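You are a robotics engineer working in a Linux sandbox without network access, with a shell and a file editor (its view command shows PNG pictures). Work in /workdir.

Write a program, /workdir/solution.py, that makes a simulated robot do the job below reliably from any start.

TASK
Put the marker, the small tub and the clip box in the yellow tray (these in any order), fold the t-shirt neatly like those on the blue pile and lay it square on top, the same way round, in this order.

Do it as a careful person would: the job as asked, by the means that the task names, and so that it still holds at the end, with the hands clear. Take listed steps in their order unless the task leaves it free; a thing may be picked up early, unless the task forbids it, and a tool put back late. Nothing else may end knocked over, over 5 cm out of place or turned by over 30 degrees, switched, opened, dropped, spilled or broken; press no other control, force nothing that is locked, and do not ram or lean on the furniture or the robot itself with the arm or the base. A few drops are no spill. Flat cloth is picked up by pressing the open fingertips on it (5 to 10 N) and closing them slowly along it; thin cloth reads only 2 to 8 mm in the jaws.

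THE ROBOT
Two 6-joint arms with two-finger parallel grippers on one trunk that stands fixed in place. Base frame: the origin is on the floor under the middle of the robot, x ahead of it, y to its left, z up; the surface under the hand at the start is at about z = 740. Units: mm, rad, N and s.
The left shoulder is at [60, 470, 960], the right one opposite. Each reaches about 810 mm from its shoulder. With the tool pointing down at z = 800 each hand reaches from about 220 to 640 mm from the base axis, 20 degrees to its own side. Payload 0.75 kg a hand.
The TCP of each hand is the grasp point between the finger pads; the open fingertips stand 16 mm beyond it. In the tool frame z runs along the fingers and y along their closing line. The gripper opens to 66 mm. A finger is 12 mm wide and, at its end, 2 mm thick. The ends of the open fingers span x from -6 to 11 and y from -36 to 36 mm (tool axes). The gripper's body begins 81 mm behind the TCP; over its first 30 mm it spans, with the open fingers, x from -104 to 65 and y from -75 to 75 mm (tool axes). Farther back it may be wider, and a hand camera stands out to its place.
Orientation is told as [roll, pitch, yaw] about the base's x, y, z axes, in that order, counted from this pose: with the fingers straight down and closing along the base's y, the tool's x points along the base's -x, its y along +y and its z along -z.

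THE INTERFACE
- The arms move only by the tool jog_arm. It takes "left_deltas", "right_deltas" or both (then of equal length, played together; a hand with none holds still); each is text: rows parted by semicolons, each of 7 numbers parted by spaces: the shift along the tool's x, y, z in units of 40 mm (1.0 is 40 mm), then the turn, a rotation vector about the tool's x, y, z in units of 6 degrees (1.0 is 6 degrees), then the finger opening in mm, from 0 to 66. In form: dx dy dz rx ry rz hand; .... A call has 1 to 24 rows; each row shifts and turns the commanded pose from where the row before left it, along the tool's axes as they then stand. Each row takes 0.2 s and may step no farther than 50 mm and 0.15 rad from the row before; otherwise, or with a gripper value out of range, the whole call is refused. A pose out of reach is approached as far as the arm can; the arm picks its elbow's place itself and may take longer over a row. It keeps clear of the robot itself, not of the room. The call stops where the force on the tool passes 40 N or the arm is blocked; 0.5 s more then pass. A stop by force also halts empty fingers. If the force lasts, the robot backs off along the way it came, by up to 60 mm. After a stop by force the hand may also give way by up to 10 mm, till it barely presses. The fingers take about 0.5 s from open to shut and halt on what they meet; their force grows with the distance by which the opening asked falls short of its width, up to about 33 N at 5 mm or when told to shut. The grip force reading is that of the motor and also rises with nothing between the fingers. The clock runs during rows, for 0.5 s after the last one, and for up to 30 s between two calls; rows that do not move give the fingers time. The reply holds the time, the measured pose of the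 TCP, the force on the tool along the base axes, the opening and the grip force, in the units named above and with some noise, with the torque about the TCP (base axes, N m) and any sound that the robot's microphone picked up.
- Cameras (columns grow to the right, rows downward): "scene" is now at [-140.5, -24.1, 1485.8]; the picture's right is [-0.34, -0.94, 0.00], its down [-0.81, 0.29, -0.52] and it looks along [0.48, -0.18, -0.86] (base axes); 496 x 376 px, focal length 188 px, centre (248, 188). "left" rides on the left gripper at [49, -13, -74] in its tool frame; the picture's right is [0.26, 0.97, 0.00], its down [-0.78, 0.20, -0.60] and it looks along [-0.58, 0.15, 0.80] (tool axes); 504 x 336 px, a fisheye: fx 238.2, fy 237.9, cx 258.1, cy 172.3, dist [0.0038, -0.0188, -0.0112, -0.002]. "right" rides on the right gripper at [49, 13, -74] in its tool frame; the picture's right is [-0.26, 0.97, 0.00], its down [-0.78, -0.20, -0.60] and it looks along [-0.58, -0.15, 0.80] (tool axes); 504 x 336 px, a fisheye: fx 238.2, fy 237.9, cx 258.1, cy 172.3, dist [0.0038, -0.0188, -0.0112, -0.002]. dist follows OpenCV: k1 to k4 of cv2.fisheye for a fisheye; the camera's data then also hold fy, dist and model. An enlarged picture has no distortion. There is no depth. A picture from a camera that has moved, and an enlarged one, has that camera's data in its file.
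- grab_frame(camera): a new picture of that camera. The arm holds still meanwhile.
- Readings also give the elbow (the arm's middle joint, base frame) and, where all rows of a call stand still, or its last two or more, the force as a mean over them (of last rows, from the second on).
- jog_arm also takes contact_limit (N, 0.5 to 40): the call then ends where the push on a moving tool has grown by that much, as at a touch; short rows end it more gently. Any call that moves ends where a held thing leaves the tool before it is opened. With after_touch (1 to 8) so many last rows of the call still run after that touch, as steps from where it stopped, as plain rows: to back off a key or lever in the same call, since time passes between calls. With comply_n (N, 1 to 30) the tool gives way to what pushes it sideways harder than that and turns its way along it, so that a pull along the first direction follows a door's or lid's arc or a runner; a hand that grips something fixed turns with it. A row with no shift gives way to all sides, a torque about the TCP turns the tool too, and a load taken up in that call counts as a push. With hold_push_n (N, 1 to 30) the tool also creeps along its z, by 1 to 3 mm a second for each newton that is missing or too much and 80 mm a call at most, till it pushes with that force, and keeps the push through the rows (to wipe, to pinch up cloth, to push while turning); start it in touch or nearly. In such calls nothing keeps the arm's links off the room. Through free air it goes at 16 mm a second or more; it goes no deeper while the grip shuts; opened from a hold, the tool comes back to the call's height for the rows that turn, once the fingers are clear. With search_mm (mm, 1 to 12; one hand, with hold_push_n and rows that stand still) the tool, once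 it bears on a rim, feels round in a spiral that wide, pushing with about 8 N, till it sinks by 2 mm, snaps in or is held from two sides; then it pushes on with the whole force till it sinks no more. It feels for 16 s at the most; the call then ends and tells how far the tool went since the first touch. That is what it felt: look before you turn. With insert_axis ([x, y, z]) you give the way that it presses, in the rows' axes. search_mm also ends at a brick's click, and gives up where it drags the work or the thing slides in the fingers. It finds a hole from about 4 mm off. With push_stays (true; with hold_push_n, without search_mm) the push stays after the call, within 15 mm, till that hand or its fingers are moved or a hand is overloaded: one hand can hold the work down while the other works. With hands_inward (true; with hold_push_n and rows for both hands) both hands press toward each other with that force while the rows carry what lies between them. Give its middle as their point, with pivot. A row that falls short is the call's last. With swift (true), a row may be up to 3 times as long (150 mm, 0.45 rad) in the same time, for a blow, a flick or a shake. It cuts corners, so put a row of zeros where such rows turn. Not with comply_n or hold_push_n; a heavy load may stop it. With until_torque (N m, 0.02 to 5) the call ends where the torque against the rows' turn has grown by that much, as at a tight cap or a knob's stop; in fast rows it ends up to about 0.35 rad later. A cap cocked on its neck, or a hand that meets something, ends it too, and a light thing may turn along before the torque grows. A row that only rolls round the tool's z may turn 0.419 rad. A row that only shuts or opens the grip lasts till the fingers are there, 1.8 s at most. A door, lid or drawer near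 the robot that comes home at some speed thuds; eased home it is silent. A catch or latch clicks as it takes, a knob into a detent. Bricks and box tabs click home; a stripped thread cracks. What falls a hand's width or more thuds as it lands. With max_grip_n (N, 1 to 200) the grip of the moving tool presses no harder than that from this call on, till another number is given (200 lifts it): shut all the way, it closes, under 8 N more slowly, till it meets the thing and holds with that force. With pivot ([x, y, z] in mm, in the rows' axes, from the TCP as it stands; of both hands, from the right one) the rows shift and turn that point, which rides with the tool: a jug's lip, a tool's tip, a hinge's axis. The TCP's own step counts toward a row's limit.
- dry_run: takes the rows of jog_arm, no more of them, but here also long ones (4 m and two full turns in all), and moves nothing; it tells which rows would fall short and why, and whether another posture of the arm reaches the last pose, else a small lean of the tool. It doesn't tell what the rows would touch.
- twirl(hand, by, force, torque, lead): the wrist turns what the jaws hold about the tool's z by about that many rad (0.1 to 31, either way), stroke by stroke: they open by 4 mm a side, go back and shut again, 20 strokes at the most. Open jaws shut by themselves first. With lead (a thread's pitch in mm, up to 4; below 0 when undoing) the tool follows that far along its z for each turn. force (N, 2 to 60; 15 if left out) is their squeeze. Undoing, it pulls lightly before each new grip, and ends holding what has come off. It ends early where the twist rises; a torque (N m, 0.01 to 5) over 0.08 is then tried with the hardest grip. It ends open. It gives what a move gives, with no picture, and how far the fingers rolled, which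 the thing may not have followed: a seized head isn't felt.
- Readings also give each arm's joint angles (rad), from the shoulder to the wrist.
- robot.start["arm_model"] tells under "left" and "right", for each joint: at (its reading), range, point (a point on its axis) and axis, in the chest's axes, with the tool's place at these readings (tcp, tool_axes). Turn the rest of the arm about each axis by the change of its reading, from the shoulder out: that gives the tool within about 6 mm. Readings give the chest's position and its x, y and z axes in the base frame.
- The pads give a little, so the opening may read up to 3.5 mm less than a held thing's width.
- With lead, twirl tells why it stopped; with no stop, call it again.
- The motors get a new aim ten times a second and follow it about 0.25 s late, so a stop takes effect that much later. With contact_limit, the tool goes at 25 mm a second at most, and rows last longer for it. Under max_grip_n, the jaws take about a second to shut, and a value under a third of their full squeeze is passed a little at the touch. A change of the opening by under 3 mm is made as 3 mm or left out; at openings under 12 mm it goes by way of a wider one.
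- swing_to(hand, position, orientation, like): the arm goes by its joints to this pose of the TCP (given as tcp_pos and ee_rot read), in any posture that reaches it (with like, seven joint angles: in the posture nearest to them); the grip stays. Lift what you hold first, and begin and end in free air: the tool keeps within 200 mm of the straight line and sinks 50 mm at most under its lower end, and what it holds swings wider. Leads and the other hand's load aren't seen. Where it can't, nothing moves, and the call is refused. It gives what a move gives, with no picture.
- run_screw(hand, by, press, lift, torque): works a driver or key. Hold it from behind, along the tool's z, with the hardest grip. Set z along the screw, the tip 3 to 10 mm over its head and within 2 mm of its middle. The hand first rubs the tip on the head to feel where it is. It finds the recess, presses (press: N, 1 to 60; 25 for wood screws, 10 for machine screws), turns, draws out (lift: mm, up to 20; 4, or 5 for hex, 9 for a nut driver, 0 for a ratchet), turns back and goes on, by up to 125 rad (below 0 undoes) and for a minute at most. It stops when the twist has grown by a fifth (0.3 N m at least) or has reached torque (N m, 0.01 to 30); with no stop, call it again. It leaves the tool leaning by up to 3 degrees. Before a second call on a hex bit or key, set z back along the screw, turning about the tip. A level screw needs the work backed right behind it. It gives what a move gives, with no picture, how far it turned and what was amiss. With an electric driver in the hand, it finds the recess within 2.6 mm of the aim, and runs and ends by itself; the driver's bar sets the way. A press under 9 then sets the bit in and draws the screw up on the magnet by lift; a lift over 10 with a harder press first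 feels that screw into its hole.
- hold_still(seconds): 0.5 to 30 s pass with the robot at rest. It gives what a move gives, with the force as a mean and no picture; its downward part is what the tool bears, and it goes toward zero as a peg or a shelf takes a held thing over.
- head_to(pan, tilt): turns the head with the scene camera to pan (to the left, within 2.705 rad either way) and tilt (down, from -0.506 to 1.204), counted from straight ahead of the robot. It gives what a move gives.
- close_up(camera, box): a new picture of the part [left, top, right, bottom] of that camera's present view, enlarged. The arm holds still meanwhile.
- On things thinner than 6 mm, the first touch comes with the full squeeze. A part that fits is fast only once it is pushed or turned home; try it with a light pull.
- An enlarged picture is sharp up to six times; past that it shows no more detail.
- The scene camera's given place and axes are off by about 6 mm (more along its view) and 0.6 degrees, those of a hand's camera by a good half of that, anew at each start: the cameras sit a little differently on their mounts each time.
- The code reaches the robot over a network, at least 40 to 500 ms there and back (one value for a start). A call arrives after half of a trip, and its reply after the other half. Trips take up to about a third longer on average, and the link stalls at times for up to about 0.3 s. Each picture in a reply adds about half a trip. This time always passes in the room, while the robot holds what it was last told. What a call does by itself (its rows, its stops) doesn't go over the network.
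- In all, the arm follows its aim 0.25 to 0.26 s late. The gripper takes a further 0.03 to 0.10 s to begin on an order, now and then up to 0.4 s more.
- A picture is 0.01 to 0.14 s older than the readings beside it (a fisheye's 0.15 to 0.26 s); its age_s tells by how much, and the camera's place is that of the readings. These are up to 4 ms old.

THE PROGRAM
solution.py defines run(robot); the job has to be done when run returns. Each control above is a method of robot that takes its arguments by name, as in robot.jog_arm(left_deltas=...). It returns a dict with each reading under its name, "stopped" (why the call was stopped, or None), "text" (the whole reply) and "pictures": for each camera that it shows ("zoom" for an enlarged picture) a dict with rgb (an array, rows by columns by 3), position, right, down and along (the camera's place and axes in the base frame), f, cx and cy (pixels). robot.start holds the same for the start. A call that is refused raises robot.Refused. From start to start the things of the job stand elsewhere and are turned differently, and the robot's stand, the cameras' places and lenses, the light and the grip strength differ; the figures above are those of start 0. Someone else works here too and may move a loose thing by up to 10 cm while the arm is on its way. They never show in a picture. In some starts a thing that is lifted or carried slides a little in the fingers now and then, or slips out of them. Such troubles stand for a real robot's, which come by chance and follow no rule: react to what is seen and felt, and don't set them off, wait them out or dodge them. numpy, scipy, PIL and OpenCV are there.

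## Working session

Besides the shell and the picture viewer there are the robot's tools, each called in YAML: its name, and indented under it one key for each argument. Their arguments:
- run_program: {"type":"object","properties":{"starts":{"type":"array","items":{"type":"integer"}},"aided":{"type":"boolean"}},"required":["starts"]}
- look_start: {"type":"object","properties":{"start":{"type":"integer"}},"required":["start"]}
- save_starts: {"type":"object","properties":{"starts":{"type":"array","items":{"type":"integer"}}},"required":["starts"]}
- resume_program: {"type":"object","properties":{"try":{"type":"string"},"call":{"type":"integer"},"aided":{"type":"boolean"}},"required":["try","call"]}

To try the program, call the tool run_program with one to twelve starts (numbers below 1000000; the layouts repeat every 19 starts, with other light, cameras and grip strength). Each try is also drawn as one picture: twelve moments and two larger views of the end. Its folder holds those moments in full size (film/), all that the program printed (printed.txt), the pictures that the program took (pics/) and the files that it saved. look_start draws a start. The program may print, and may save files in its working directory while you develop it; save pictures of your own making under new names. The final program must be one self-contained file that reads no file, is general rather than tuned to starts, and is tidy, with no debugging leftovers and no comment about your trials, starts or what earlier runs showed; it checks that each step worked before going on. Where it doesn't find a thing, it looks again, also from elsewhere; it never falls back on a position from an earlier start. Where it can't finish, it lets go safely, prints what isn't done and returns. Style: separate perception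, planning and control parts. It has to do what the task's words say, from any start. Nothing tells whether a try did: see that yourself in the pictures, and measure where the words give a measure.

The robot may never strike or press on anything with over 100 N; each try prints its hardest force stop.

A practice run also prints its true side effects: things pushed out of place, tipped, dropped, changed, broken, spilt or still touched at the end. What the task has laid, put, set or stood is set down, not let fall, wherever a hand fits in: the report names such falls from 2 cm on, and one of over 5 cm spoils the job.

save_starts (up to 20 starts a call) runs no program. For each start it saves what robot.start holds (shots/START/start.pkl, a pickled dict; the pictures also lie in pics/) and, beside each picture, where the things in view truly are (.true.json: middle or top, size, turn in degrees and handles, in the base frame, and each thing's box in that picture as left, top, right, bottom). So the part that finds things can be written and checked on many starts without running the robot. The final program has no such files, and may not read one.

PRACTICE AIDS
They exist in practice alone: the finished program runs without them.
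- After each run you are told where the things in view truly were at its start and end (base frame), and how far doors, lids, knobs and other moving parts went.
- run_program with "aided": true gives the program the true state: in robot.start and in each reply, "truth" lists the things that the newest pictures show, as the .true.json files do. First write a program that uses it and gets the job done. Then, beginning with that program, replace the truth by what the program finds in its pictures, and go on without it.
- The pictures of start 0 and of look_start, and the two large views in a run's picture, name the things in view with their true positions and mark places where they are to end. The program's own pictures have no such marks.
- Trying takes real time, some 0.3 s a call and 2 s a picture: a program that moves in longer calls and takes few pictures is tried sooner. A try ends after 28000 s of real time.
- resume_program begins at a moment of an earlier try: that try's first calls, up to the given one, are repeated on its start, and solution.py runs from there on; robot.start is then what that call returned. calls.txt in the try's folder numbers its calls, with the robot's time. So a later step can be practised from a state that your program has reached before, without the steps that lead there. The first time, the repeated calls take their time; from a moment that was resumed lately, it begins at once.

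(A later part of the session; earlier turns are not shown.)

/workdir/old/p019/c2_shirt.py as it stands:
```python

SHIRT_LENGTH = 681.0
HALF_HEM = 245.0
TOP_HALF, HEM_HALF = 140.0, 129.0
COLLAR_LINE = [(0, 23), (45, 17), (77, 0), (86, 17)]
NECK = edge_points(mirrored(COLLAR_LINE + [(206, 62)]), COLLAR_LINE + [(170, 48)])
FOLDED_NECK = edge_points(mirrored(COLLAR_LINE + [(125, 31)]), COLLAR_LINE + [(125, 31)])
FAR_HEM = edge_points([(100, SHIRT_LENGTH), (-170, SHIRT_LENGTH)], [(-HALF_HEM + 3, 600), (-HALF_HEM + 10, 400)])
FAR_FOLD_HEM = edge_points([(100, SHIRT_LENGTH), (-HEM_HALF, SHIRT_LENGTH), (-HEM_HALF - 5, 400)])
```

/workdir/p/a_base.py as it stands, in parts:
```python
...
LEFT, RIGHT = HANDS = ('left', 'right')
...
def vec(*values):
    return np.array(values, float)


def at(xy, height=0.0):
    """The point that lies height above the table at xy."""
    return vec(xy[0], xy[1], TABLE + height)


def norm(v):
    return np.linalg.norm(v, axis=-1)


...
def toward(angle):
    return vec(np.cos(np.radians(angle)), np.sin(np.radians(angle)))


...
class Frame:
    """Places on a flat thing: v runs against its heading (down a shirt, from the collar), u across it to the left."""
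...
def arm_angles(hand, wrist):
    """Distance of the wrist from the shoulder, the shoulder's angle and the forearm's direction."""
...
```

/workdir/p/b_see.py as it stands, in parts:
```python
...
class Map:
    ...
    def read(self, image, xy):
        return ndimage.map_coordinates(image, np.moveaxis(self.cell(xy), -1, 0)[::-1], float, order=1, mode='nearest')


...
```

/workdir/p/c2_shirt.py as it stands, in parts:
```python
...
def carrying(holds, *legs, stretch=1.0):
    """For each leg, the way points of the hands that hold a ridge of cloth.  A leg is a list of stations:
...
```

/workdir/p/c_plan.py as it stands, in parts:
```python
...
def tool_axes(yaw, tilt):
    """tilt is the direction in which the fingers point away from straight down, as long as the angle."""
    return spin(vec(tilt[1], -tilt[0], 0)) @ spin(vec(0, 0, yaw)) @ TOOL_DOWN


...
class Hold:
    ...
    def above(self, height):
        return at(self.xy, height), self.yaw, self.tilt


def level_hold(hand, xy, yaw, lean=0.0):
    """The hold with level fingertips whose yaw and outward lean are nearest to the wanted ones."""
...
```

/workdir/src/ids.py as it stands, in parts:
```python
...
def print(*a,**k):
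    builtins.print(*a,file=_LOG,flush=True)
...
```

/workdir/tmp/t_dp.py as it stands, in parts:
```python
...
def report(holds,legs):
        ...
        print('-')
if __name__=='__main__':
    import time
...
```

View /workdir/tmp/b.png

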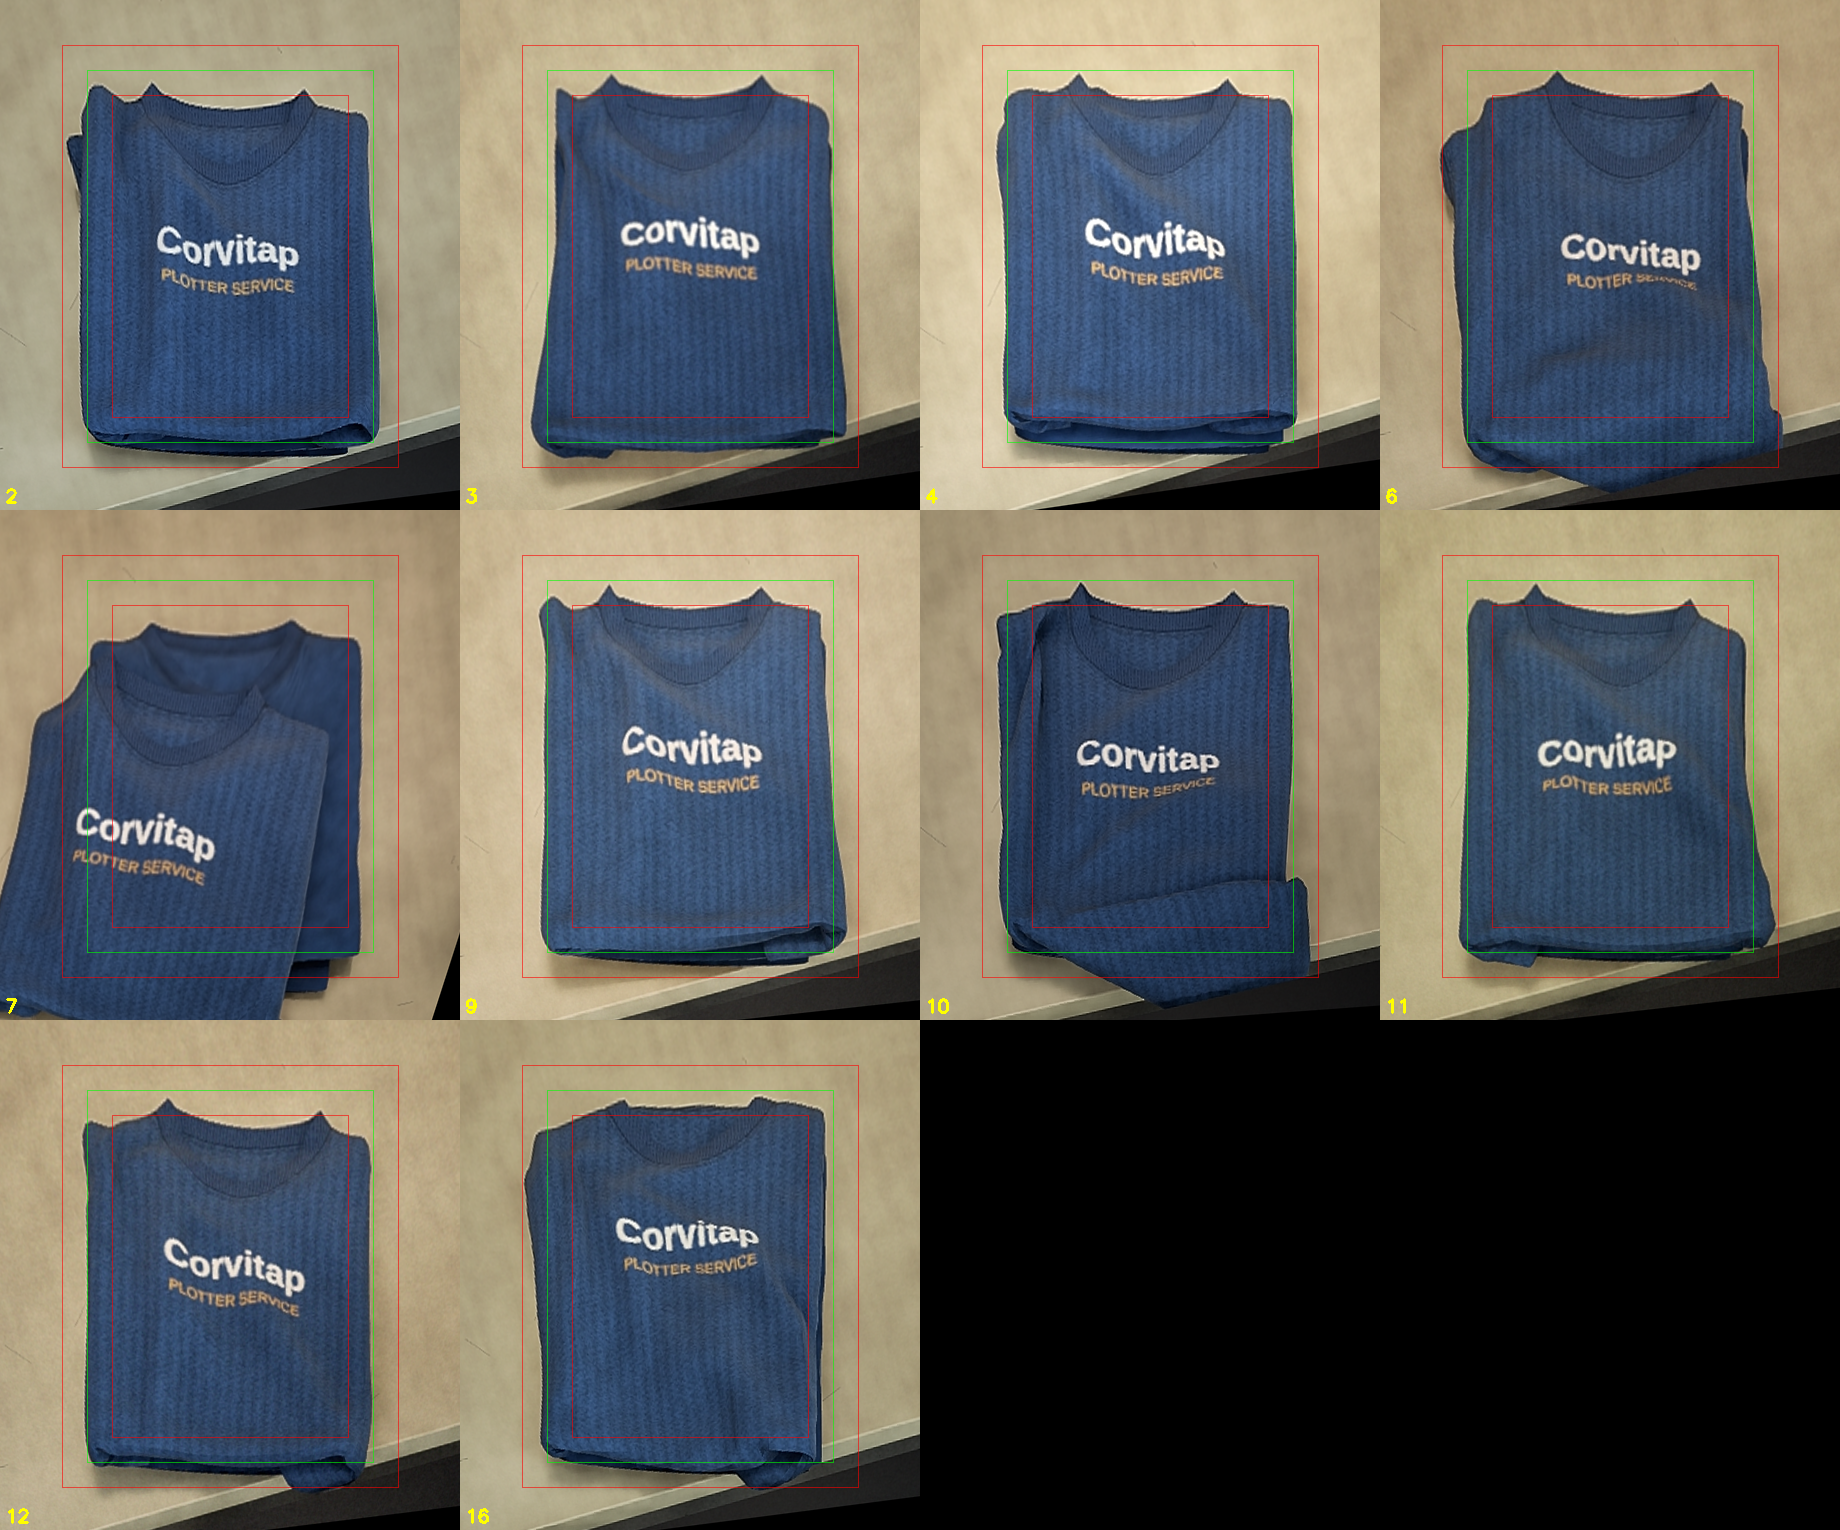

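View /workdir/tmp/c.png

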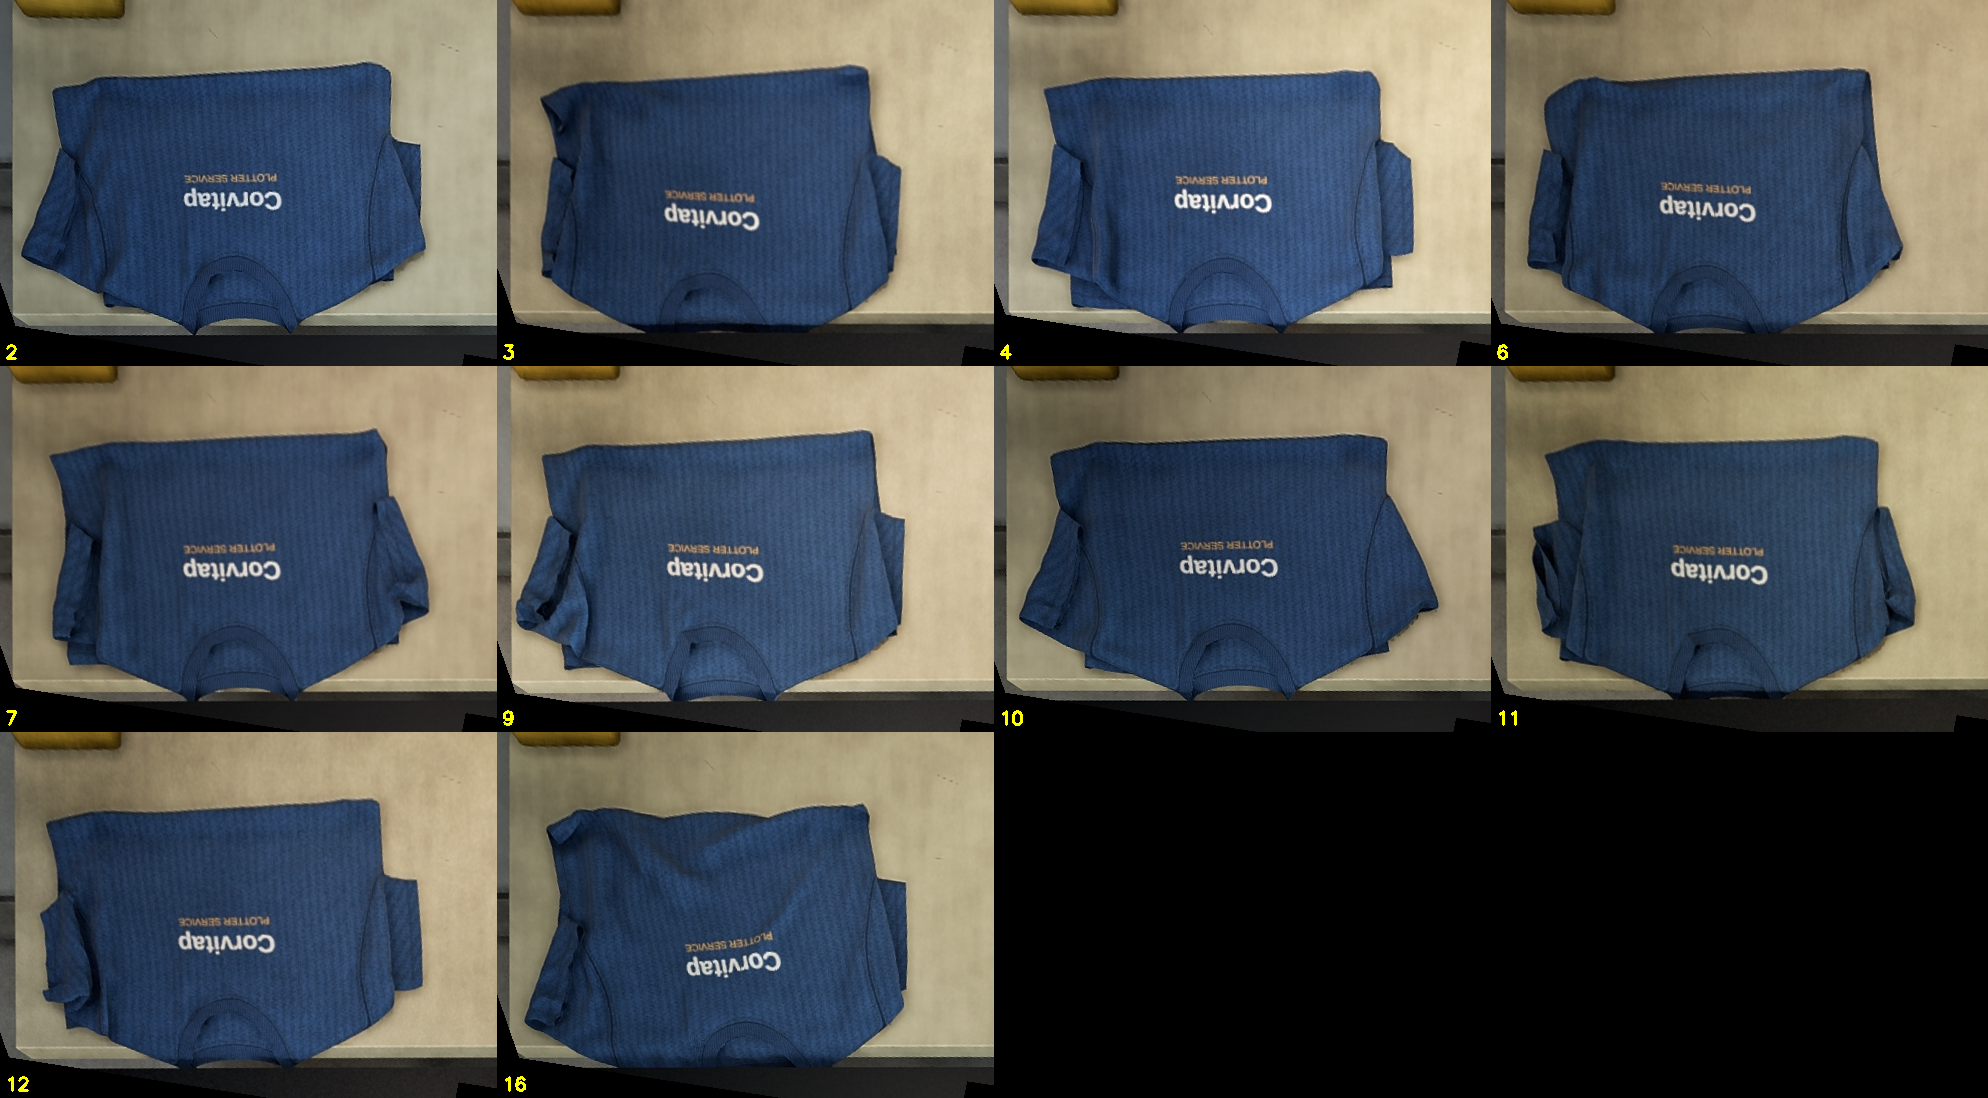

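```bash
cd /workdir; for s in 6 10 7; do echo == $s; awk '/## Folding.lay_on_pile/{p=1} p' runs/023_start$s/log.txt | sed -e "s/, 'insert_axis.*\]}/}/" | cut -c1-250; done; grep -h "^PILE \|=> find F" runs/023_start7/log.txt | tail -8
```

```text
== 6
## Folding.lay_on_pile () call 181 t 220.8 real 843
## Folding.see_folded () call 181 t 220.8 real 843
## Folding.see (12, 180) call 181 t 220.8 real 843
=> see (<<run_path>.Cloth object at 0x7f95b2c99480>, F(205,241;178.0))
=> see_folded (F(205,241;178.0), 384.0)
## Folding.pinch ({left:H(568,90;-182;[21. -1.]), right:H(312,111;11;[25.  5.])}, {left:2.6, right:5.0}, {right:[18.  -0.6]}) call 183 t 220.8 real 845
  #184 t=224.2 r=847 n=8 {'swift': True} L[566.  93. 846.] e[-2.  2. -4.] a[-0.  0.  0.] F[-8.  7. -1.] w56.0 R[312. 108. 848.] e[-0. -4. -2.] a[-1.  0. -0.] F[ -3. -10.  -1.] w55.7 
  #185 t=225.3 r=851 n=2 {} L[568.  92. 772.] e[0. 2. 4.] a[-0.  0.  0.] F[ 2. -1.  2.] w56.0 R[312. 108. 771.] e[-0. -4.  3.] a[-0. -0. -0.] F[0. 2. 1.] w55.7 
  #186 t=226.1 r=860 n=1 {} L[566.  92. 765.] e[-2.  2. -3.] a[0. 0. 0.] F[-5.  4.  2.] w56.0 R[312. 109. 764.] e[ 0. -2. -4.] a[-0. -0.  0.] F[-0. -2.  2.] w55.7 
  #187 t=226.9 r=871 n=1 {} L[566.  91. 764.] e[-1.  0. -4.] a[-0.  0. -0.] F[-4.  3.  1.] w56.0 R[312. 112. 765.] e[-0.  1. -3.] a[-0. -0.  0.] F[1. 4. 1.] w55.7 
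  #188 t=228.2 r=891 n=2 {} L[567.  90. 744.] e[-1. -0.  2.] a[-0. -0. -0.] F[-4.  4.  4.] w56.0 R[313. 116. 754.] e[ 1.  5. 12.] a[ 1. -1.  1.] F[ -3. -11.  10.] w56.0 
  #189 t=229.4 r=914 n=3 {'hold_push_n': 10} L[571.  88. 743.] e[ 3. -3.  1.] a[-0. -1. -0.] F[-9.  6. 10.] w56.0 R[314. 118. 753.] e[ 2.  7. 11.] a[ 1. -1.  1.] F[ -3. -11.  12.] w56.3 
  #190 t=231.6 r=958 n=2 {'max_grip_n': 200, 'hold_push_n': 10} L[576.  84. 743.] e[ 6. -4. -0.] a[-1. -1. -1.] F[-10.   8.  13.] w6.7 R[317. 119. 753.] e[ 3.  1. -1.] a[ 1. -1.  1.] F[ 1. -0. 12.] w7.7 
  #191 t=233.2 r=993 n=4 {} L[566.  94. 759.] e[-10.  10. -39.] a[ 2.  2. -0.] F[ 2. -2. -3.] w6.4 R[312. 109. 771.] e[ -4. -10. -37.] a[-2.  1. -0.] F[ 4. 12. -3.] w6.4 
=> pinch {left:H(568,90;-182;[21. -1.]), right:H(312,111;11;[25.  5.])}
PILEFRAME F(425,-132;-15.3) HOLDS {'left': Hold(xy=array([567.5,  90.3]), yaw=np.float64(-182.01405568144), tilt=array([21.2, -0.7])), 'right': Hold(xy=array([312.1, 111.3]), yaw=np.float64(10.985944318560001), tilt=array([24.5,  4.8]))}
  #195 t=244.2 r=1143 n=39 {} L[ 301.   22. 1172.] e[ 6. -2. -7.] a[ 1. -1. -0.] F[ 3. -2.  1.] w5.1 R[ 550.  -57. 1175.] e[-1.  3. -4.] a[-0.  1.  0.] F[-9. -4. -5.] w6.1 
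  #196 t=245.2 r=1153 n=2 {} L[ 301.   22. 1172.] e[ 6. -2. -7.] a[ 1. -1. -0.] F[ 1.  1. -1.] w5.1 R[ 550.  -56. 1175.] e[-1.  3. -4.] a[0. 1. 0.] F[-5. -2. -2.] w6.1 
  #198 t=248.7 r=1201 n=12 {} L[ 224. -263. 1077.] e[ 7. -2. -7.] a[ 1. -1. -0.] F[1. 2. 1.] w4.8 R[ 477. -341. 1069.] e[  4.   2. -15.] a[0. 2. 0.] F[7. 2. 3.] w5.1 
  #200 t=253.9 r=1289 n=22 {} L[294.  36. 797.] e[ -4.   2. -14.] a[ 1.  0. -1.] F[ 6. -7. -1.] w4.5 R[549. -51. 808.] e[-6. -2. -3.] a[-0.  1.  1.] F[-10.  -5.   1.] w5.1 
  #202 t=256.6 r=1331 n=2 {} L[294.  36. 797.] e[ -4.   1. -14.] a[ 1.  0. -1.] F[ 0. -1. -1.] w21.8 R[549. -49. 803.] e[-5. -1. -8.] a[0. 1. 0.] F[-7. -4.  1.] w22.1 
  #203 t=258.4 r=1349 n=5 {} L[300.  56. 930.] e[ -4.   2. -21.] a[ 2.  1. -0.] F[-0.  0. -4.] w21.8 R[560. -31. 920.] e[  0.  -2. -31.] a[-1.  2.  0.] F[-0. -0. -2.] w22.1 
  #204 t=260.9 r=1362 n=9 {'swift': True} L[340. 476. 971.] e[-0. -4. -9.] a[-1.  1. -1.] F[ 4. -1.  1.] w21.8 R[ 345. -477.  969.] e[  5.   3. -11.] a[1. 1. 1.] F[ 4.  0. -1.] w22.1 
LAID F(596,-214;-19.6) print in pile frame [-33.7  -0.1] -4.3
=> lay_on_pile None
## Tidying.fill () call 205 t 260.9 real 1363
=> fill None
END 1364
== 10
## Folding.lay_on_pile () call 181 t 269.4 real 894
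## Folding.see_folded () call 181 t 269.4 real 894
## Folding.see (12, 180) call 181 t 269.4 real 894
=> see (<<run_path>.Cloth object at 0x7fbb8f39d480>, F(215,209;181.5))
=> see_folded (F(215,209;181.5), 376.0)
## Folding.pinch ({left:H(562,80;-179;[24.  1.]), right:H(314,86;9;[18.  3.])}, {left:2.6, right:5.0}, {right:[18.   0.5]}) call 183 t 269.4 real 896
  #184 t=274.2 r=899 n=8 {'swift': True} L[559.  83. 850.] e[-3.  2.  0.] a[-0.  0.  1.] F[-8.  7. -1.] w55.9 R[309.  81. 843.] e[-4. -5. -7.] a[-1. -1. -0.] F[-2. -8.  1.] w55.9 
  #185 t=275.5 r=903 n=2 {} L[559.  83. 772.] e[-3.  3.  4.] a[-0.  0.  1.] F[ 1. -0.  2.] w55.9 R[310.  84. 769.] e[-4. -2.  1.] a[-1. -1.  0.] F[0. 2. 2.] w55.9 
  #186 t=276.6 r=919 n=1 {} L[560.  82. 763.] e[-2.  2. -5.] a[0. 0. 0.] F[-6.  7.  2.] w55.9 R[313.  85. 764.] e[-1. -1. -4.] a[-1. -0.  0.] F[-4. -8.  1.] w55.9 
  #187 t=277.6 r=936 n=1 {} L[563.  80. 768.] e[ 1. -1. -0.] a[ 0. -0. -0.] F[-6.  6.  1.] w55.9 R[314.  85. 764.] e[ 0. -1. -4.] a[-0.  0. -0.] F[-2. -6.  0.] w55.9 
  #188 t=278.9 r=960 n=2 {} L[563.  80. 745.] e[ 1. -1.  3.] a[ 0. -0. -0.] F[-7.  6.  5.] w55.9 R[316.  88. 753.] e[ 2.  2. 11.] a[ 1. -0.  0.] F[-2. -2.  6.] w55.9 
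  #189 t=280.4 r=995 n=3 {'hold_push_n': 10} L[567.  76. 745.] e[ 5. -4.  3.] a[-0. -1. -0.] F[-8.  7.  9.] w55.9 R[317.  90. 752.] e[ 3.  4. 10.] a[ 1. -0.  0.] F[-3. -6. 11.] w56.2 
  #190 t=286.5 r=1104 n=2 {'max_grip_n': 200, 'hold_push_n': 10} L[573.  73. 744.] e[ 6. -3. -0.] a[-1. -1. -1.] F[-5.  5. 12.] w5.2 R[325.  91. 752.] e[7. 1. 0.] a[ 1. -1. -0.] F[-2. -6. 12.] w7.0 
  #191 t=288.3 r=1132 n=4 {} L[563.  84. 763.] e[-10.  11. -36.] a[ 1.  2. -0.] F[ 5. -4. -3.] w4.8 R[320.  80. 768.] e[ -5. -11. -39.] a[-2.  1. -0.] F[ 1.  1. -4.] w6.7 
=> pinch {left:H(562,80;-179;[24.  1.]), right:H(314,86;9;[18.  3.])}
PILEFRAME F(434,-143;-13.1) HOLDS {'left': Hold(xy=array([562.1,  80.4]), yaw=np.float64(-178.50995061584308), tilt=array([24.5,  0.6])), 'right': Hold(xy=array([313.9,  86. ]), yaw=np.float64(9.490049384156919), tilt=array([17.8,  3. ]))}
  #195 t=302.2 r=1332 n=48 {} L[ 327.  -11. 1261.] e[ 11.  -4. -18.] a[ 2.  0. -0.] F[ 7. -5.  4.] w4.4 R[ 565.  -75. 1280.] e[-2.  3.  1.] a[0. 1. 0.] F[0. 0. 1.] w5.9 
  #196 t=303.5 r=1342 n=2 {} L[ 327.  -11. 1260.] e[ 11.  -5. -19.] a[ 2.  0. -0.] F[ 8. -6.  3.] w4.4 R[ 565.  -75. 1280.] e[-1.  3.  1.] a[0. 1. 0.] F[-2. -1.  1.] w5.9 
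  #198 t=307.8 r=1385 n=14 {} L[ 260. -284. 1076.] e[ 9. -0. -8.] a[ 1. -1.  0.] F[-0.  6.  1.] w4.1 R[ 506. -351. 1075.] e[ 4.  4. -9.] a[ 1.  2. -0.] F[5. 2. 3.] w4.8 
  #200 t=313.7 r=1449 n=22 {} L[318.  19. 795.] e[ -2.   5. -16.] a[ 1.  1. -0.] F[ 6. -6. -1.] w4.1 R[565. -59. 807.] e[-7. -1. -4.] a[-0.  1.  0.] F[-10.  -5.   1.] w4.8 
  #202 t=315.7 r=1463 n=2 {} L[318.  19. 795.] e[ -2.   5. -16.] a[ 1.  1. -0.] F[ 3. -4. -2.] w22.2 R[568. -57. 809.] e[-3. -0. -2.] a[ 0.  1. -0.] F[-8. -6. -0.] w21.8 
  #203 t=317.6 r=1472 n=5 {} L[323.  37. 926.] e[ -3.   3. -25.] a[ 2.  1. -0.] F[ 0. -0. -3.] w22.2 R[573. -43. 922.] e[ -3.  -5. -29.] a[-1.  2. -0.] F[7. 4. 0.] w21.8 
  #204 t=320.3 r=1473 n=9 {'swift': True} L[339. 478. 973.] e[-1. -2. -7.] a[-1.  1. -0.] F[4. 1. 1.] w22.2 R[ 342. -476.  975.] e[ 2.  4. -5.] a[1. 1. 1.] F[ 3. -0.  1.] w21.8 
LAID F(621,-185;-15.2) print in pile frame [ 2.  -5.7] -2.1
=> lay_on_pile None
## Tidying.fill () call 205 t 320.3 real 1474
## Tidying.find (clip box) call 206 t 320.3 real 1475
=> find F(849,444;85.4)
=> fill None
END 1476
== 7
## Folding.lay_on_pile () call 197 t 233.0 real 888
## Folding.see_folded () call 197 t 233.0 real 888
## Folding.see (12, 180) call 197 t 233.0 real 888
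=> see (<<run_path>.Cloth object at 0x7f8af1491480>, F(212,211;181.7))
=> see_folded (F(212,211;181.7), 381.0)
## Folding.pinch ({left:H(581,84;-178;[32.  1.]), right:H(322,88;10;[18.  3.])}, {left:2.6, right:5.0}, {right:[18.   0.5]}) call 199 t 233.0 real 890
  #201 t=236.4 r=894 n=8 {'swift': True} L[574.  94. 848.] e[0. 0. 0.] a[0. 0. 0.] F[-6.  8.  1.] w56.3 R[319.  84. 846.] e[-2. -4. -4.] a[-1.  1. -0.] F[-4. -9. -1.] w55.6  left hand out of reach, approached as far as the arm can: row 8 (row 8: the 
  #202 t=237.7 r=900 n=2 {} L[581.  86. 777.] e[1. 2. 9.] a[0. 1. 0.] F[-6.  6.  2.] w56.3 R[321.  87. 768.] e[-1. -1.  0.] a[-0.  0. -0.] F[1. 3. 2.] w55.6 
  #203 t=238.5 r=911 n=1 {} L[583.  81. 770.] e[ 2. -3.  2.] a[-0. -1. -0.] F[ 0. -0.  2.] w56.3 
  #204 t=239.4 r=922 n=1 {} L[581.  82. 767.] e[ 1. -2. -1.] a[-0. -0. -0.] F[ 2. -2.  0.] w56.3 
  #205 t=240.4 r=937 n=2 {} L[581.  83. 745.] e[-0. -1.  3.] a[ 0. -0.  0.] F[-6.  7.  7.] w56.3 R[321.  88. 748.] e[-0. -0.  6.] a[ 0. -0. -0.] F[1. 1. 6.] w55.6 
  #206 t=241.6 r=961 n=3 {'hold_push_n': 10} L[584.  80. 745.] e[ 3. -3.  3.] a[-0. -1. -0.] F[-8.  8.  9.] w56.3 R[323.  90. 747.] e[1. 2. 5.] a[ 0. -0. -0.] F[ -4. -10.  12.] w56.0 
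  #207 t=247.5 r=1065 n=2 {'max_grip_n': 200, 'hold_push_n': 10} L[589.  75. 745.] e[ 5. -5. -0.] a[-1. -1. -1.] F[-10.   7.  12.] w4.5 R[327.  93. 747.] e[ 4.  3. -0.] a[ 1. -1. -0.] F[-1. -4. 12.] w6.6 
  #208 t=248.9 r=1085 n=4 {} L[580.  84. 764.] e[ -9.   9. -36.] a[ 1.  2. -0.] F[ 7. -7. -3.] w4.5 R[323.  79. 764.] e[ -4. -14. -38.] a[-3.  1. -0.] F[ 1. -0. -2.] w6.6 
=> pinch {left:H(581,84;-178;[32.  1.]), right:H(322,88;10;[18.  3.])}
PILEFRAME F(431,-143;-14.1) HOLDS {'left': Hold(xy=array([580.8,  83.6]), yaw=np.float64(-178.29303741055304), tilt=array([31.7,  0.9])), 'right': Hold(xy=array([321.6,  87.9]), yaw=np.float64(9.70696258944696), tilt=array([17.7,  3. ]))}
  #215 t=255.8 r=1181 n=49 {} L[416. 150. 876.] e[0. 0. 0.] a[0. 0. 0.] F[ 9. -9. -0.] w3.8 R[314. -48. 754.] e[0. 0. 0.] a[0. 0. 0.] F[1. 6. 2.] w6.6 
  #216 t=257.0 r=1194 n=2 {} L[416. 150. 875.] e[-0. -0. -0.] a[-0.  0.  0.] F[ 9. -8. -0.] w3.8 R[314. -48. 754.] e[-0. -0.  0.] a[ 0. -0.  0.] F[2. 6. 2.] w6.6 
  #219 t=264.5 r=1295 n=30 {} L[ 236. -270. 1107.] e[ 9.  7. 23.] a[ 0. -2.  1.] F[-1.  8. -1.] w3.5 R[ 489. -352. 1078.] e[ 0.  2. -6.] a[1. 1. 0.] F[5. 4. 3.] w6.3 
  #221 t=269.7 r=1369 n=22 {} L[305.  20. 816.] e[ 2. -0.  5.] a[-0. -0.  0.] F[ 8. -8. -2.] w3.5 R[558. -61. 823.] e[-5. -3. 12.] a[-0.  0.  0.] F[-1.  1.  2.] w6.3 
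  #223 t=271.7 r=1394 n=2 {} L[306.  21. 816.] e[4. 1. 5.] a[-0. -0.  0.] F[0. 0. 0.] w21.3 R[560. -64. 819.] e[-3. -6.  8.] a[-1. -0.  0.] F[-8. -6.  0.] w22.4 
  #224 t=273.3 r=1398 n=5 {} L[304.  42. 949.] e[-3.  2. -2.] a[ 1. -0.  0.] F[-1.  1. -3.] w21.3 R[567. -46. 931.] e[ -1.  -7. -20.] a[-2.  2. -0.] F[ 5.  3. -1.] w22.4 
  #225 t=275.8 r=1401 n=9 {'swift': True} L[338. 475. 979.] e[-2. -5. -1.] a[-2. -0.  0.] F[5. 0. 2.] w21.3 R[ 340. -481.  983.] e[ 0. -1.  3.] a[0. 0. 1.] F[ 4. -0.  0.] w22.4 
LAID F(625,-180;-15.0) print in pile frame [ 11.  -10.7] -0.9
=> lay_on_pile None
## Tidying.fill () call 226 t 275.8 real 1402
## Tidying.find (clip box) call 227 t 275.8 real 1403
=> find F(838,444;-87.7)
=> fill None
END 1405
=> find F(343,223;-0.5)
=> find F(795,469;89.7)
=> find F(794,469;-89.7)
=> find F(534,-760;-6.9)
PILE []
=> find F(431,-143;-14.1)
PILE [([433.0, -144.0, 769.0], -14.0), ([449.0, -145.0, 749.0], -17.0)]
=> find F(838,444;-87.7)
```

```bash
cd /workdir; for s in 2 3 4 6 7 9 10 11 12 16; do echo "== $s $(grep '=> see_folded' runs/023_start$s/log.txt | tail -1)"; awk '/## Folding.lay_on_pile/{p=1} p&&(/## Folding.pinch/)' runs/023_start$s/log.txt | cut -c18-110; awk '/## Folding.lay_on_pile/{p=1} p&&/max_grip/{q=1} p&&q&&/^  #/' runs/023_start$s/log.txt | grep -o " w[0-9.]*" | tr -d '\n'; echo; done; python3 ms.py 023 phang,pturn,pend 6 tmp/a.png 2,3,6,10,12,16
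```

```text
== 2 => see_folded (F(216,214;181.7), 377.0)
({left:H(581,87;-178;[30.  1.]), right:H(318,91;10;[18.  3.])}, {left:2.6, right:5.0}, {right
 w6.7 w7.0 w6.7 w7.0 w5.3 w6.7 w5.3 w6.7 w5.3 w6.7 w4.5 w6.7 w21.6 w21.6 w21.6 w21.6 w21.6 w21.6
== 3 => see_folded (F(198,259;176.9), 388.0)
({left:H(546,101;-183;[12. -1.]), right:H(311,126;20;[25.  9.])}, {left:2.6, right:5.0}, {rig
 w6.3 w8.3 w6.1 w4.8 w5.6 w4.4 w5.6 w4.4 w5.4 w4.2 w5.4 w4.2 w22.4 w22.3 w22.4 w22.3 w22.4 w22.3
== 4 => see_folded (F(215,220;181.1), 373.0)
({left:H(558,88;-179;[20.  0.]), right:H(307,96;9;[18.  3.])}, {left:2.6, right:5.0}, {right:
 w5.7 w8.4 w5.5 w8.4 w4.2 w7.8 w4.2 w7.8 w4.2 w7.3 w4.2 w7.3 w22.3 w22.5 w22.3 w22.5 w22.3 w22.5
== 6 => see_folded (F(205,241;178.0), 384.0)
({left:H(568,90;-182;[21. -1.]), right:H(312,111;11;[25.  5.])}, {left:2.6, right:5.0}, {righ
 w6.7 w7.7 w6.4 w6.4 w5.1 w6.1 w5.1 w6.1 w4.8 w5.1 w4.5 w5.1 w21.8 w22.1 w21.8 w22.1 w21.8 w22.1
== 7 => see_folded (F(212,211;181.7), 381.0)
({left:H(581,84;-178;[32.  1.]), right:H(322,88;10;[18.  3.])}, {left:2.6, right:5.0}, {right
 w4.5 w6.6 w4.5 w6.6 w3.8 w6.6 w3.8 w6.6 w3.5 w6.3 w3.5 w6.3 w21.3 w22.4 w21.3 w22.4 w21.3 w22.4
== 9 => see_folded (F(212,239;179.0), 376.0)
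({left:H(553,95;-181;[16. -0.]), right:H(305,111;12;[22.  5.])}, {left:2.6, right:5.0}, {righ
 w7.3 w6.2 w7.0 w6.2 w6.4 w5.6 w6.4 w5.6 w6.2 w4.8 w5.3 w4.5 w22.1 w21.6 w22.1 w21.6 w22.1 w21.6
== 10 => see_folded (F(215,209;181.5), 376.0)
({left:H(562,80;-179;[24.  1.]), right:H(314,86;9;[18.  3.])}, {left:2.6, right:5.0}, {right:
 w5.2 w7.0 w4.8 w6.7 w4.4 w5.9 w4.4 w5.9 w4.1 w4.8 w4.1 w4.8 w22.2 w21.8 w22.2 w21.8 w22.2 w21.8
== 11 => see_folded (F(210,222;179.4), 377.0)
({left:H(569,80;-181;[26. -0.]), right:H(307,95;7;[18.  2.])}, {left:2.6, right:5.0}, {right:
 w6.0 w8.1 w5.4 w8.1 w4.5 w7.2 w4.5 w7.2 w4.5 w4.8 w4.2 w4.5 w22.2 w21.6 w22.2 w21.6 w22.2 w21.6
== 12 => see_folded (F(204,217;182.0), 383.0)
({left:H(576,92;-178;[26.  1.]), right:H(318,95;10;[18.  3.])}, {left:2.6, right:5.0}, {right
 w4.8 w6.7 w4.4 w6.4 w3.9 w4.8 w4.1 w4.8 w3.9 w4.6 w3.9 w4.6 w22.1 w21.4 w22.1 w21.4 w22.1 w21.4
== 16 => see_folded (F(193,198;185.2), 390.0)
({left:H(562,93;-175;[22.  2.]), right:H(328,84;13;[18.  4.])}, {left:2.6, right:5.0}, {right
 w6.1 w8.7 w6.1 w8.3 w5.4 w7.5 w5.4 w7.5 w4.9 w7.1 w4.8 w7.1 w21.8 w22.3 w21.8 w22.3 w21.8 w22.3
```

View /workdir/tmp/a.png

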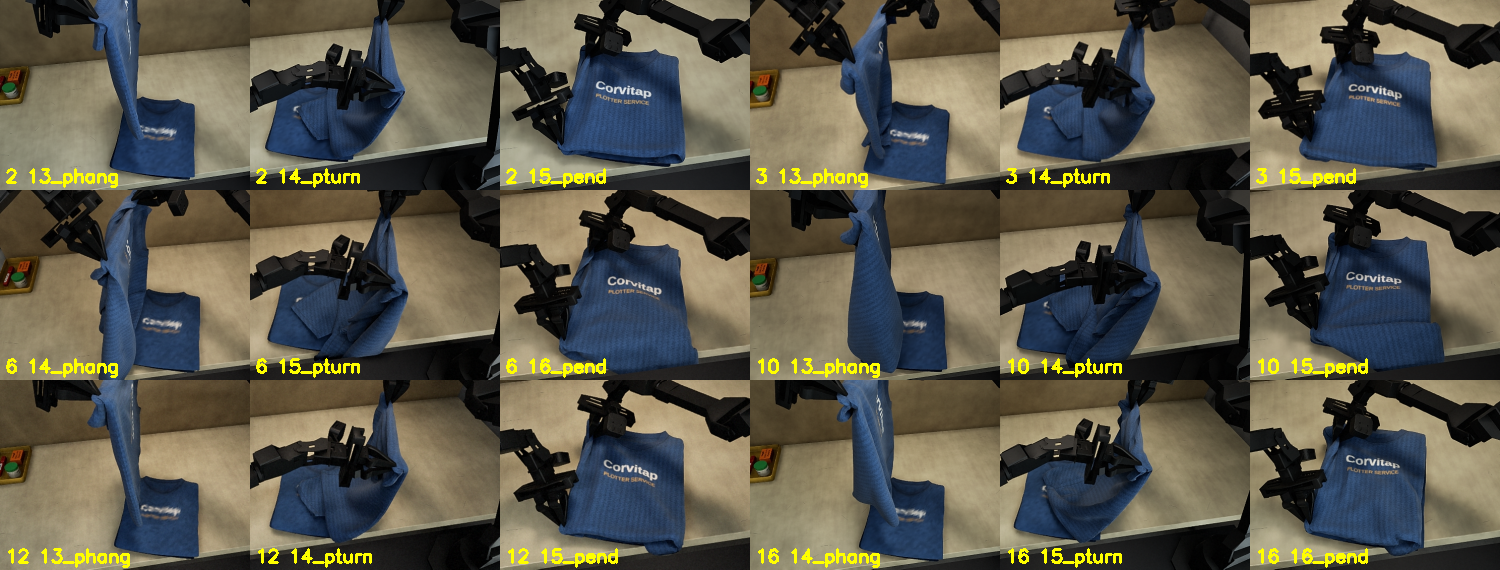

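```bash
cd /workdir; grep "#201" runs/023_start7/log.txt | cut -c180-400; sed -n '208,220p' runs/023_start7/calls.txt; echo; awk '/hover \(marker/{p=1} p' runs/023_start0/log.txt | cut -c1-200 | head -60; python3 - <<'E'
import sys; sys.path.insert(0,'.')
exec(open('tmp/t_dp.py').read().split("if __name__")[0])
def body(hand,tip,A):
    w=tip-216*A[:,2]; D,sh,fa=arm_angles(hand,w); seg=lambda a,b:np.linspace(a,b,12)
    pts=[(x,45) for x in seg(w,w-300*fa)]+[(x,45) for x in seg(w,tip-100*A[:,2])]+[(tip-112*A[:,2]+A[:,0]*x+A[:,1]*y,22) for x in(-85,-20,45) for y in(-55,0,55)]
    return np.array([x for x,_ in pts]),np.array([r for _,r in pts])
def gap(l,r):
    (a,ra),(b,rb)=body(LEFT,l[0],tool_axes(*l[1:])),body(RIGHT,r[0],tool_axes(*r[1:])); G=norm(a[:,None]-b)-ra[:,None]-rb
    return G.min().round(),np.unravel_index(G.argmin(),G.shape)
for ll,lr,hl,hr,row in((15,15,2,55,11),(25,15,2,55,5),(25,25,2,55,10),(28,0,2,2,11),(28,0,2,55,7),(15,25,2,55,15),(25,15,2,2,11),(25,25,2,2,18),(25,15,110,110,10)):
    L=level_hold(LEFT,vec(545,110),-178,ll); print(ll,lr,hl,hr,gap(L.above(hl),(at((275+6*(row-1),60 if lr==0 else 100),hr),10,lr*toward(10))))
h={LEFT:level_hold(LEFT,vec(580.8,83.6),-178.3),RIGHT:level_hold(RIGHT,vec(321.6,87.9),9.7,18)}
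sh=Frame((212,211),181.7); middle=(h[LEFT].xy+h[RIGHT].xy)/2
first=[(middle + (0, 40), 15, 300), ((420, 120), 55, 500), ((380, 70), 100, 530), ((390, 30), 140, 540)]
report(h,carrying(h,first,stretch=1.05))
E
```

```text
hand out of reach, approached as far as the arm can: row 8 (row 8: the arm would meet the other arm; short by 8.0 mm and 0.052 rad)
208 249.8 s swing_to
209 251.0 s jog_arm
210 254.9 s jog_arm
211 255.8 s jog_arm
212 257.0 s jog_arm
213 257.1 s close_up
214 262.6 s jog_arm
215 264.5 s jog_arm
216 264.6 s close_up
217 269.7 s jog_arm
218 269.8 s close_up
219 271.7 s jog_arm
220 273.3 s jog_arm

## Tidying.hover (marker, F(643,166;39.4), dict_items([(Kind(name='tray', hues=(33, 58), size=(220, 150), corner=10, heights=(2, 30))) call 72 t 81.4 real 89
  #73 t=84.0 r=92 n=5 {'swift': True} L[641. 165. 891.] e[-2. -1. -9.] a[0. 1. 1.] F[-9.  3. -0.] w41.8 
  #74 t=85.2 r=93 n=2 {} L[640. 163. 820.] e[-3. -3. -0.] a[-0.  1.  0.] F[ 2. -0.  2.] w41.8 
  #76 t=86.6 r=95 n=1 {} L[636. 164. 812.] e[-3.  1. -8.] a[0. 1. 0.] F[ 3. -1.  1.] w41.8 
  #77 t=87.8 r=96 n=1 {} L[637. 162. 811.] e[-2.  0. -9.] a[ 0.  0. -0.] F[ 2. -0. -0.] w41.8 
  #78 t=88.7 r=96 n=1 {} L[636. 162. 813.] e[-3.  0. -7.] a[ 0.  1. -0.] F[-1. -0. -1.] w41.8 
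  #80 t=90.2 r=98 n=1 {} L[641. 166. 815.] e[-3. -1. -5.] a[ 0.  1. -0.] F[ 2. -1. -1.] w41.8 
  #81 t=91.1 r=99 n=1 {} L[646. 166. 818.] e[ 1. -0. -2.] a[ 0. -0.  0.] F[ 5. -3. -1.] w41.8 
  #83 t=92.8 r=101 n=2 {} L[643. 161. 828.] e[5. 1. 8.] a[-0. -1.  0.] F[-8.  3.  0.] w41.8 
  #84 t=93.7 r=101 n=1 {} L[642. 159. 828.] e[3. 0. 8.] a[-0. -1.  0.] F[ 1. -0.  0.] w41.8 
  #85 t=94.6 r=102 n=1 {} L[639. 158. 824.] e[ 0. -1.  4.] a[ 0. -0.  0.] F[-2.  2.  1.] w41.8 
  #87 t=96.3 r=104 n=2 {} L[639. 163. 813.] e[-4. -3. -7.] a[ 0.  1. -0.] F[ 5. -2.  1.] w41.8 
  #88 t=97.2 r=104 n=1 {} L[642. 166. 816.] e[-2.  1. -4.] a[ 0.  1. -0.] F[-5.  2. -1.] w41.8 
  #89 t=98.1 r=105 n=1 {} L[644. 166. 817.] e[ 1.  0. -3.] a[ 0. -0. -0.] F[ 3. -1. -0.] w41.8 
  #91 t=99.5 r=107 n=1 {} L[642. 164. 814.] e[ 2.  2. -6.] a[0. 0. 0.] F[ 7. -2. -1.] w41.8 
  #92 t=100.5 r=107 n=1 {} L[640. 163. 812.] e[-0.  1. -8.] a[0. 0. 0.] F[10. -4. -2.] w41.8 
  #93 t=101.6 r=108 n=1 {} L[638. 162. 815.] e[-3.  0. -5.] a[ 0.  1. -0.] F[ 9. -4. -1.] w41.8 
  #95 t=103.1 r=110 n=1 {} L[641. 159. 818.] e[-2. -0. -2.] a[-0.  1. -0.] F[ 7. -3. -1.] w41.8 
  #97 t=104.5 r=112 n=1 {} L[641. 163. 818.] e[-2. -3. -2.] a[-0.  1. -0.] F[10. -5. -2.] w41.8 
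  #98 t=105.5 r=112 n=1 {} L[643. 166. 818.] e[-1.  0. -2.] a[-0. -0. -0.] F[10. -5. -2.] w41.8 
  #100 t=106.9 r=114 n=1 {} L[642. 165. 828.] e[1. 3. 8.] a[-0. -1.  0.] F[-4.  2. -2.] w41.8 
  #101 t=107.8 r=115 n=1 {} L[642. 161. 835.] e[ 2. -1. 15.] a[-0. -1. -0.] F[-9.  2. -1.] w41.8 
  #102 t=108.8 r=115 n=1 {} L[641. 160. 824.] e[ 0. -1.  4.] a[ 0. -0.  0.] F[-10.   5.   0.] w41.8 
  #104 t=110.2 r=117 n=1 {} L[641. 160. 823.] e[ 1. -2.  3.] a[ 0. -0.  0.] F[-4.  2.  1.] w41.8 
  #105 t=111.1 r=118 n=1 {} L[640. 160. 821.] e[ 0. -2.  1.] a[-0. -0. -0.] F[ 1. -1.  0.] w41.8 
  #107 t=112.5 r=120 n=1 {} L[644. 164. 821.] e[-0. -2.  1.] a[-0. -0. -0.] F[ 3. -0.  2.] w41.8 
  #109 t=113.9 r=122 n=1 {} L[641. 163. 817.] e[ 1.  1. -3.] a[-0.  0. -0.] F[ 3. -1.  1.] w41.8 
!! Tidying hover Failure('the marker does not lie still')
!! Tidying put_in Failure('the marker does not lie still')
!! Tidying fill Failure('the marker does not lie still')
## Folding.put_down () call 110 t 113.9 real 123
=> put_down None
  #111 t=116.0 r=124 n=4 {'swift': True} L[349. 475. 972.] e[ 9. -5. -8.] a[-1.  0. -1.] F[4. 1. 1.] w41.8 
END 124
15 15 2 55 (np.float64(10.0), (np.int64(4), np.int64(26)))
25 15 2 55 (np.float64(14.0), (np.int64(4), np.int64(26)))
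25 25 2 55 (np.float64(4.0), (np.int64(3), np.int64(26)))
28 0 2 2 (np.float64(1.0), (np.int64(17), np.int64(25)))
28 0 2 55 (np.float64(-9.0), (np.int64(1), np.int64(26)))
15 25 2 55 (np.float64(4.0), (np.int64(4), np.int64(26)))
25 15 2 2 (np.float64(21.0), (np.int64(15), np.int64(25)))
25 25 2 2 (np.float64(1.0), (np.int64(15), np.int64(25)))
25 15 110 110 (np.float64(25.0), (np.int64(1), np.int64(25)))
{'left': Hold(xy=array([580.8,  83.6]), yaw=-178.3, tilt=array([31.73602556,  0.94190325])), 'right': Hold(xy=array([321.6,  87.9]), yaw=9.7, tilt=array([17.74266244,  3.03280883]))}
gap  24 [587  99 844] yaw -175 tilt   [32  3] pitch   0 D566 j5  56 pen  0 | [315  89 844] yaw   12 tilt   [18  4] pitch   0 D583 j5  73 pen  0
gap  16 [587 114 893] yaw -172 tilt   [31  4] pitch   0 D568 j5  62 pen  0 | [316  90 893] yaw   15 tilt   [17  5] pitch   0 D590 j5  80 pen  0
gap   9 [586 129 942] yaw -169 tilt   [31  6] pitch   0 D574 j5  69 pen  0 | [316  91 942] yaw   17 tilt   [16 11] pitch   0 D587 j5  78 pen  0
gap   8 [585 144 991] yaw -166 tilt   [31  8] pitch   0 D585 j5  77 pen  0 | [318  92 991] yaw   20 tilt   [15 16] pitch   0 D588 j5  78 pen  0
gap  33 [ 583  159 1040] yaw -161 tilt   [32  5] pitch   0 D587 j5  80 pen  0 | [ 319   93 1040] yaw   21 tilt   [18 23] pitch  -4 D584 j5  74 pen  0
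gap  50 [ 573  173 1073] yaw -153 tilt   [32  4] pitch   0 D585 j5  81 pen  0 | [ 319   77 1073] yaw   28 tilt   [15 25] pitch  -4 D585 j5  77 pen  0
gap  69 [ 562  186 1107] yaw -145 tilt   [34  4] pitch   0 D583 j5  83 pen  0 | [ 320   61 1107] yaw   35 tilt   [19 24] pitch  -9 D587 j5  80 pen  0
gap  87 [ 548  199 1140] yaw -137 tilt   [36  4] pitch   0 D581 j5  84 pen  0 | [ 323   47 1140] yaw   43 tilt   [23 25] pitch -14 D588 j5  81 pen  0
gap 104 [ 534  211 1173] yaw -129 tilt   [38  5] pitch   0 D582 j5  86 pen  0 | [ 327   33 1173] yaw   51 tilt   [26 27] pitch -19 D586 j5  80 pen  0
gap 116 [ 517  221 1207] yaw -121 tilt   [41  7] pitch   0 D584 j5  89 pen  0 | [ 333   21 1207] yaw   62 tilt   [32 28] pitch -24 D587 j5  79 pen  0
gap 126 [ 500  230 1240] yaw -113 tilt   [44 10] pitch   0 D589 j5  93 pen  0 | [ 340   10 1240] yaw   74 tilt   [37 32] pitch -29 D583 j5  75 pen  0
gap 112 [ 467  231 1248] yaw -100 tilt   [45 17] pitch   0 D581 j5  97 pen  0 | [ 353  -16 1248] yaw   88 tilt   [37 31] pitch -24 D580 j5  75 pen  0
gap  88 [ 432  227 1255] yaw  -87 tilt   [46 25] pitch   0 D581 j5 104 pen  0 | [ 368  -37 1255] yaw   99 tilt   [39 26] pitch -14 D587 j5  81 pen  0
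gap  94 [ 395  218 1262] yaw  -77 tilt   [46 28] pitch  -5 D581 j5 110 pen  0 | [ 385  -53 1262] yaw  110 tilt   [39 29] pitch  -9 D583 j5  78 pen  0
gap  82 [ 359  204 1270] yaw  -67 tilt   [46 33] pitch -10 D586 j5 117 pen  0 | [ 401  -64 1270] yaw  120 tilt   [39 32] pitch  -4 D579 j5  74 pen  0
gap  73 [ 332  183 1273] yaw  -57 tilt   [52 37] pitch -19 D582 j5 118 pen  0 | [ 435  -69 1273] yaw  132 tilt   [38 38] pitch   0 D579 j5  68 pen  0
gap  85 [ 307  154 1277] yaw  -54 tilt   [62 39] pitch -34 D574 j5 116 pen  0 | [ 466  -67 1277] yaw  143 tilt   [36 45] pitch   5 D583 j5  64 pen  0
gap 109 [ 287  119 1280] yaw  -54 tilt   [68 40] pitch -49 D584 j5 117 pen  0 | [ 493  -59 1280] yaw  154 tilt   [33 52] pitch   9 D591 j5  63 pen  0
-
```

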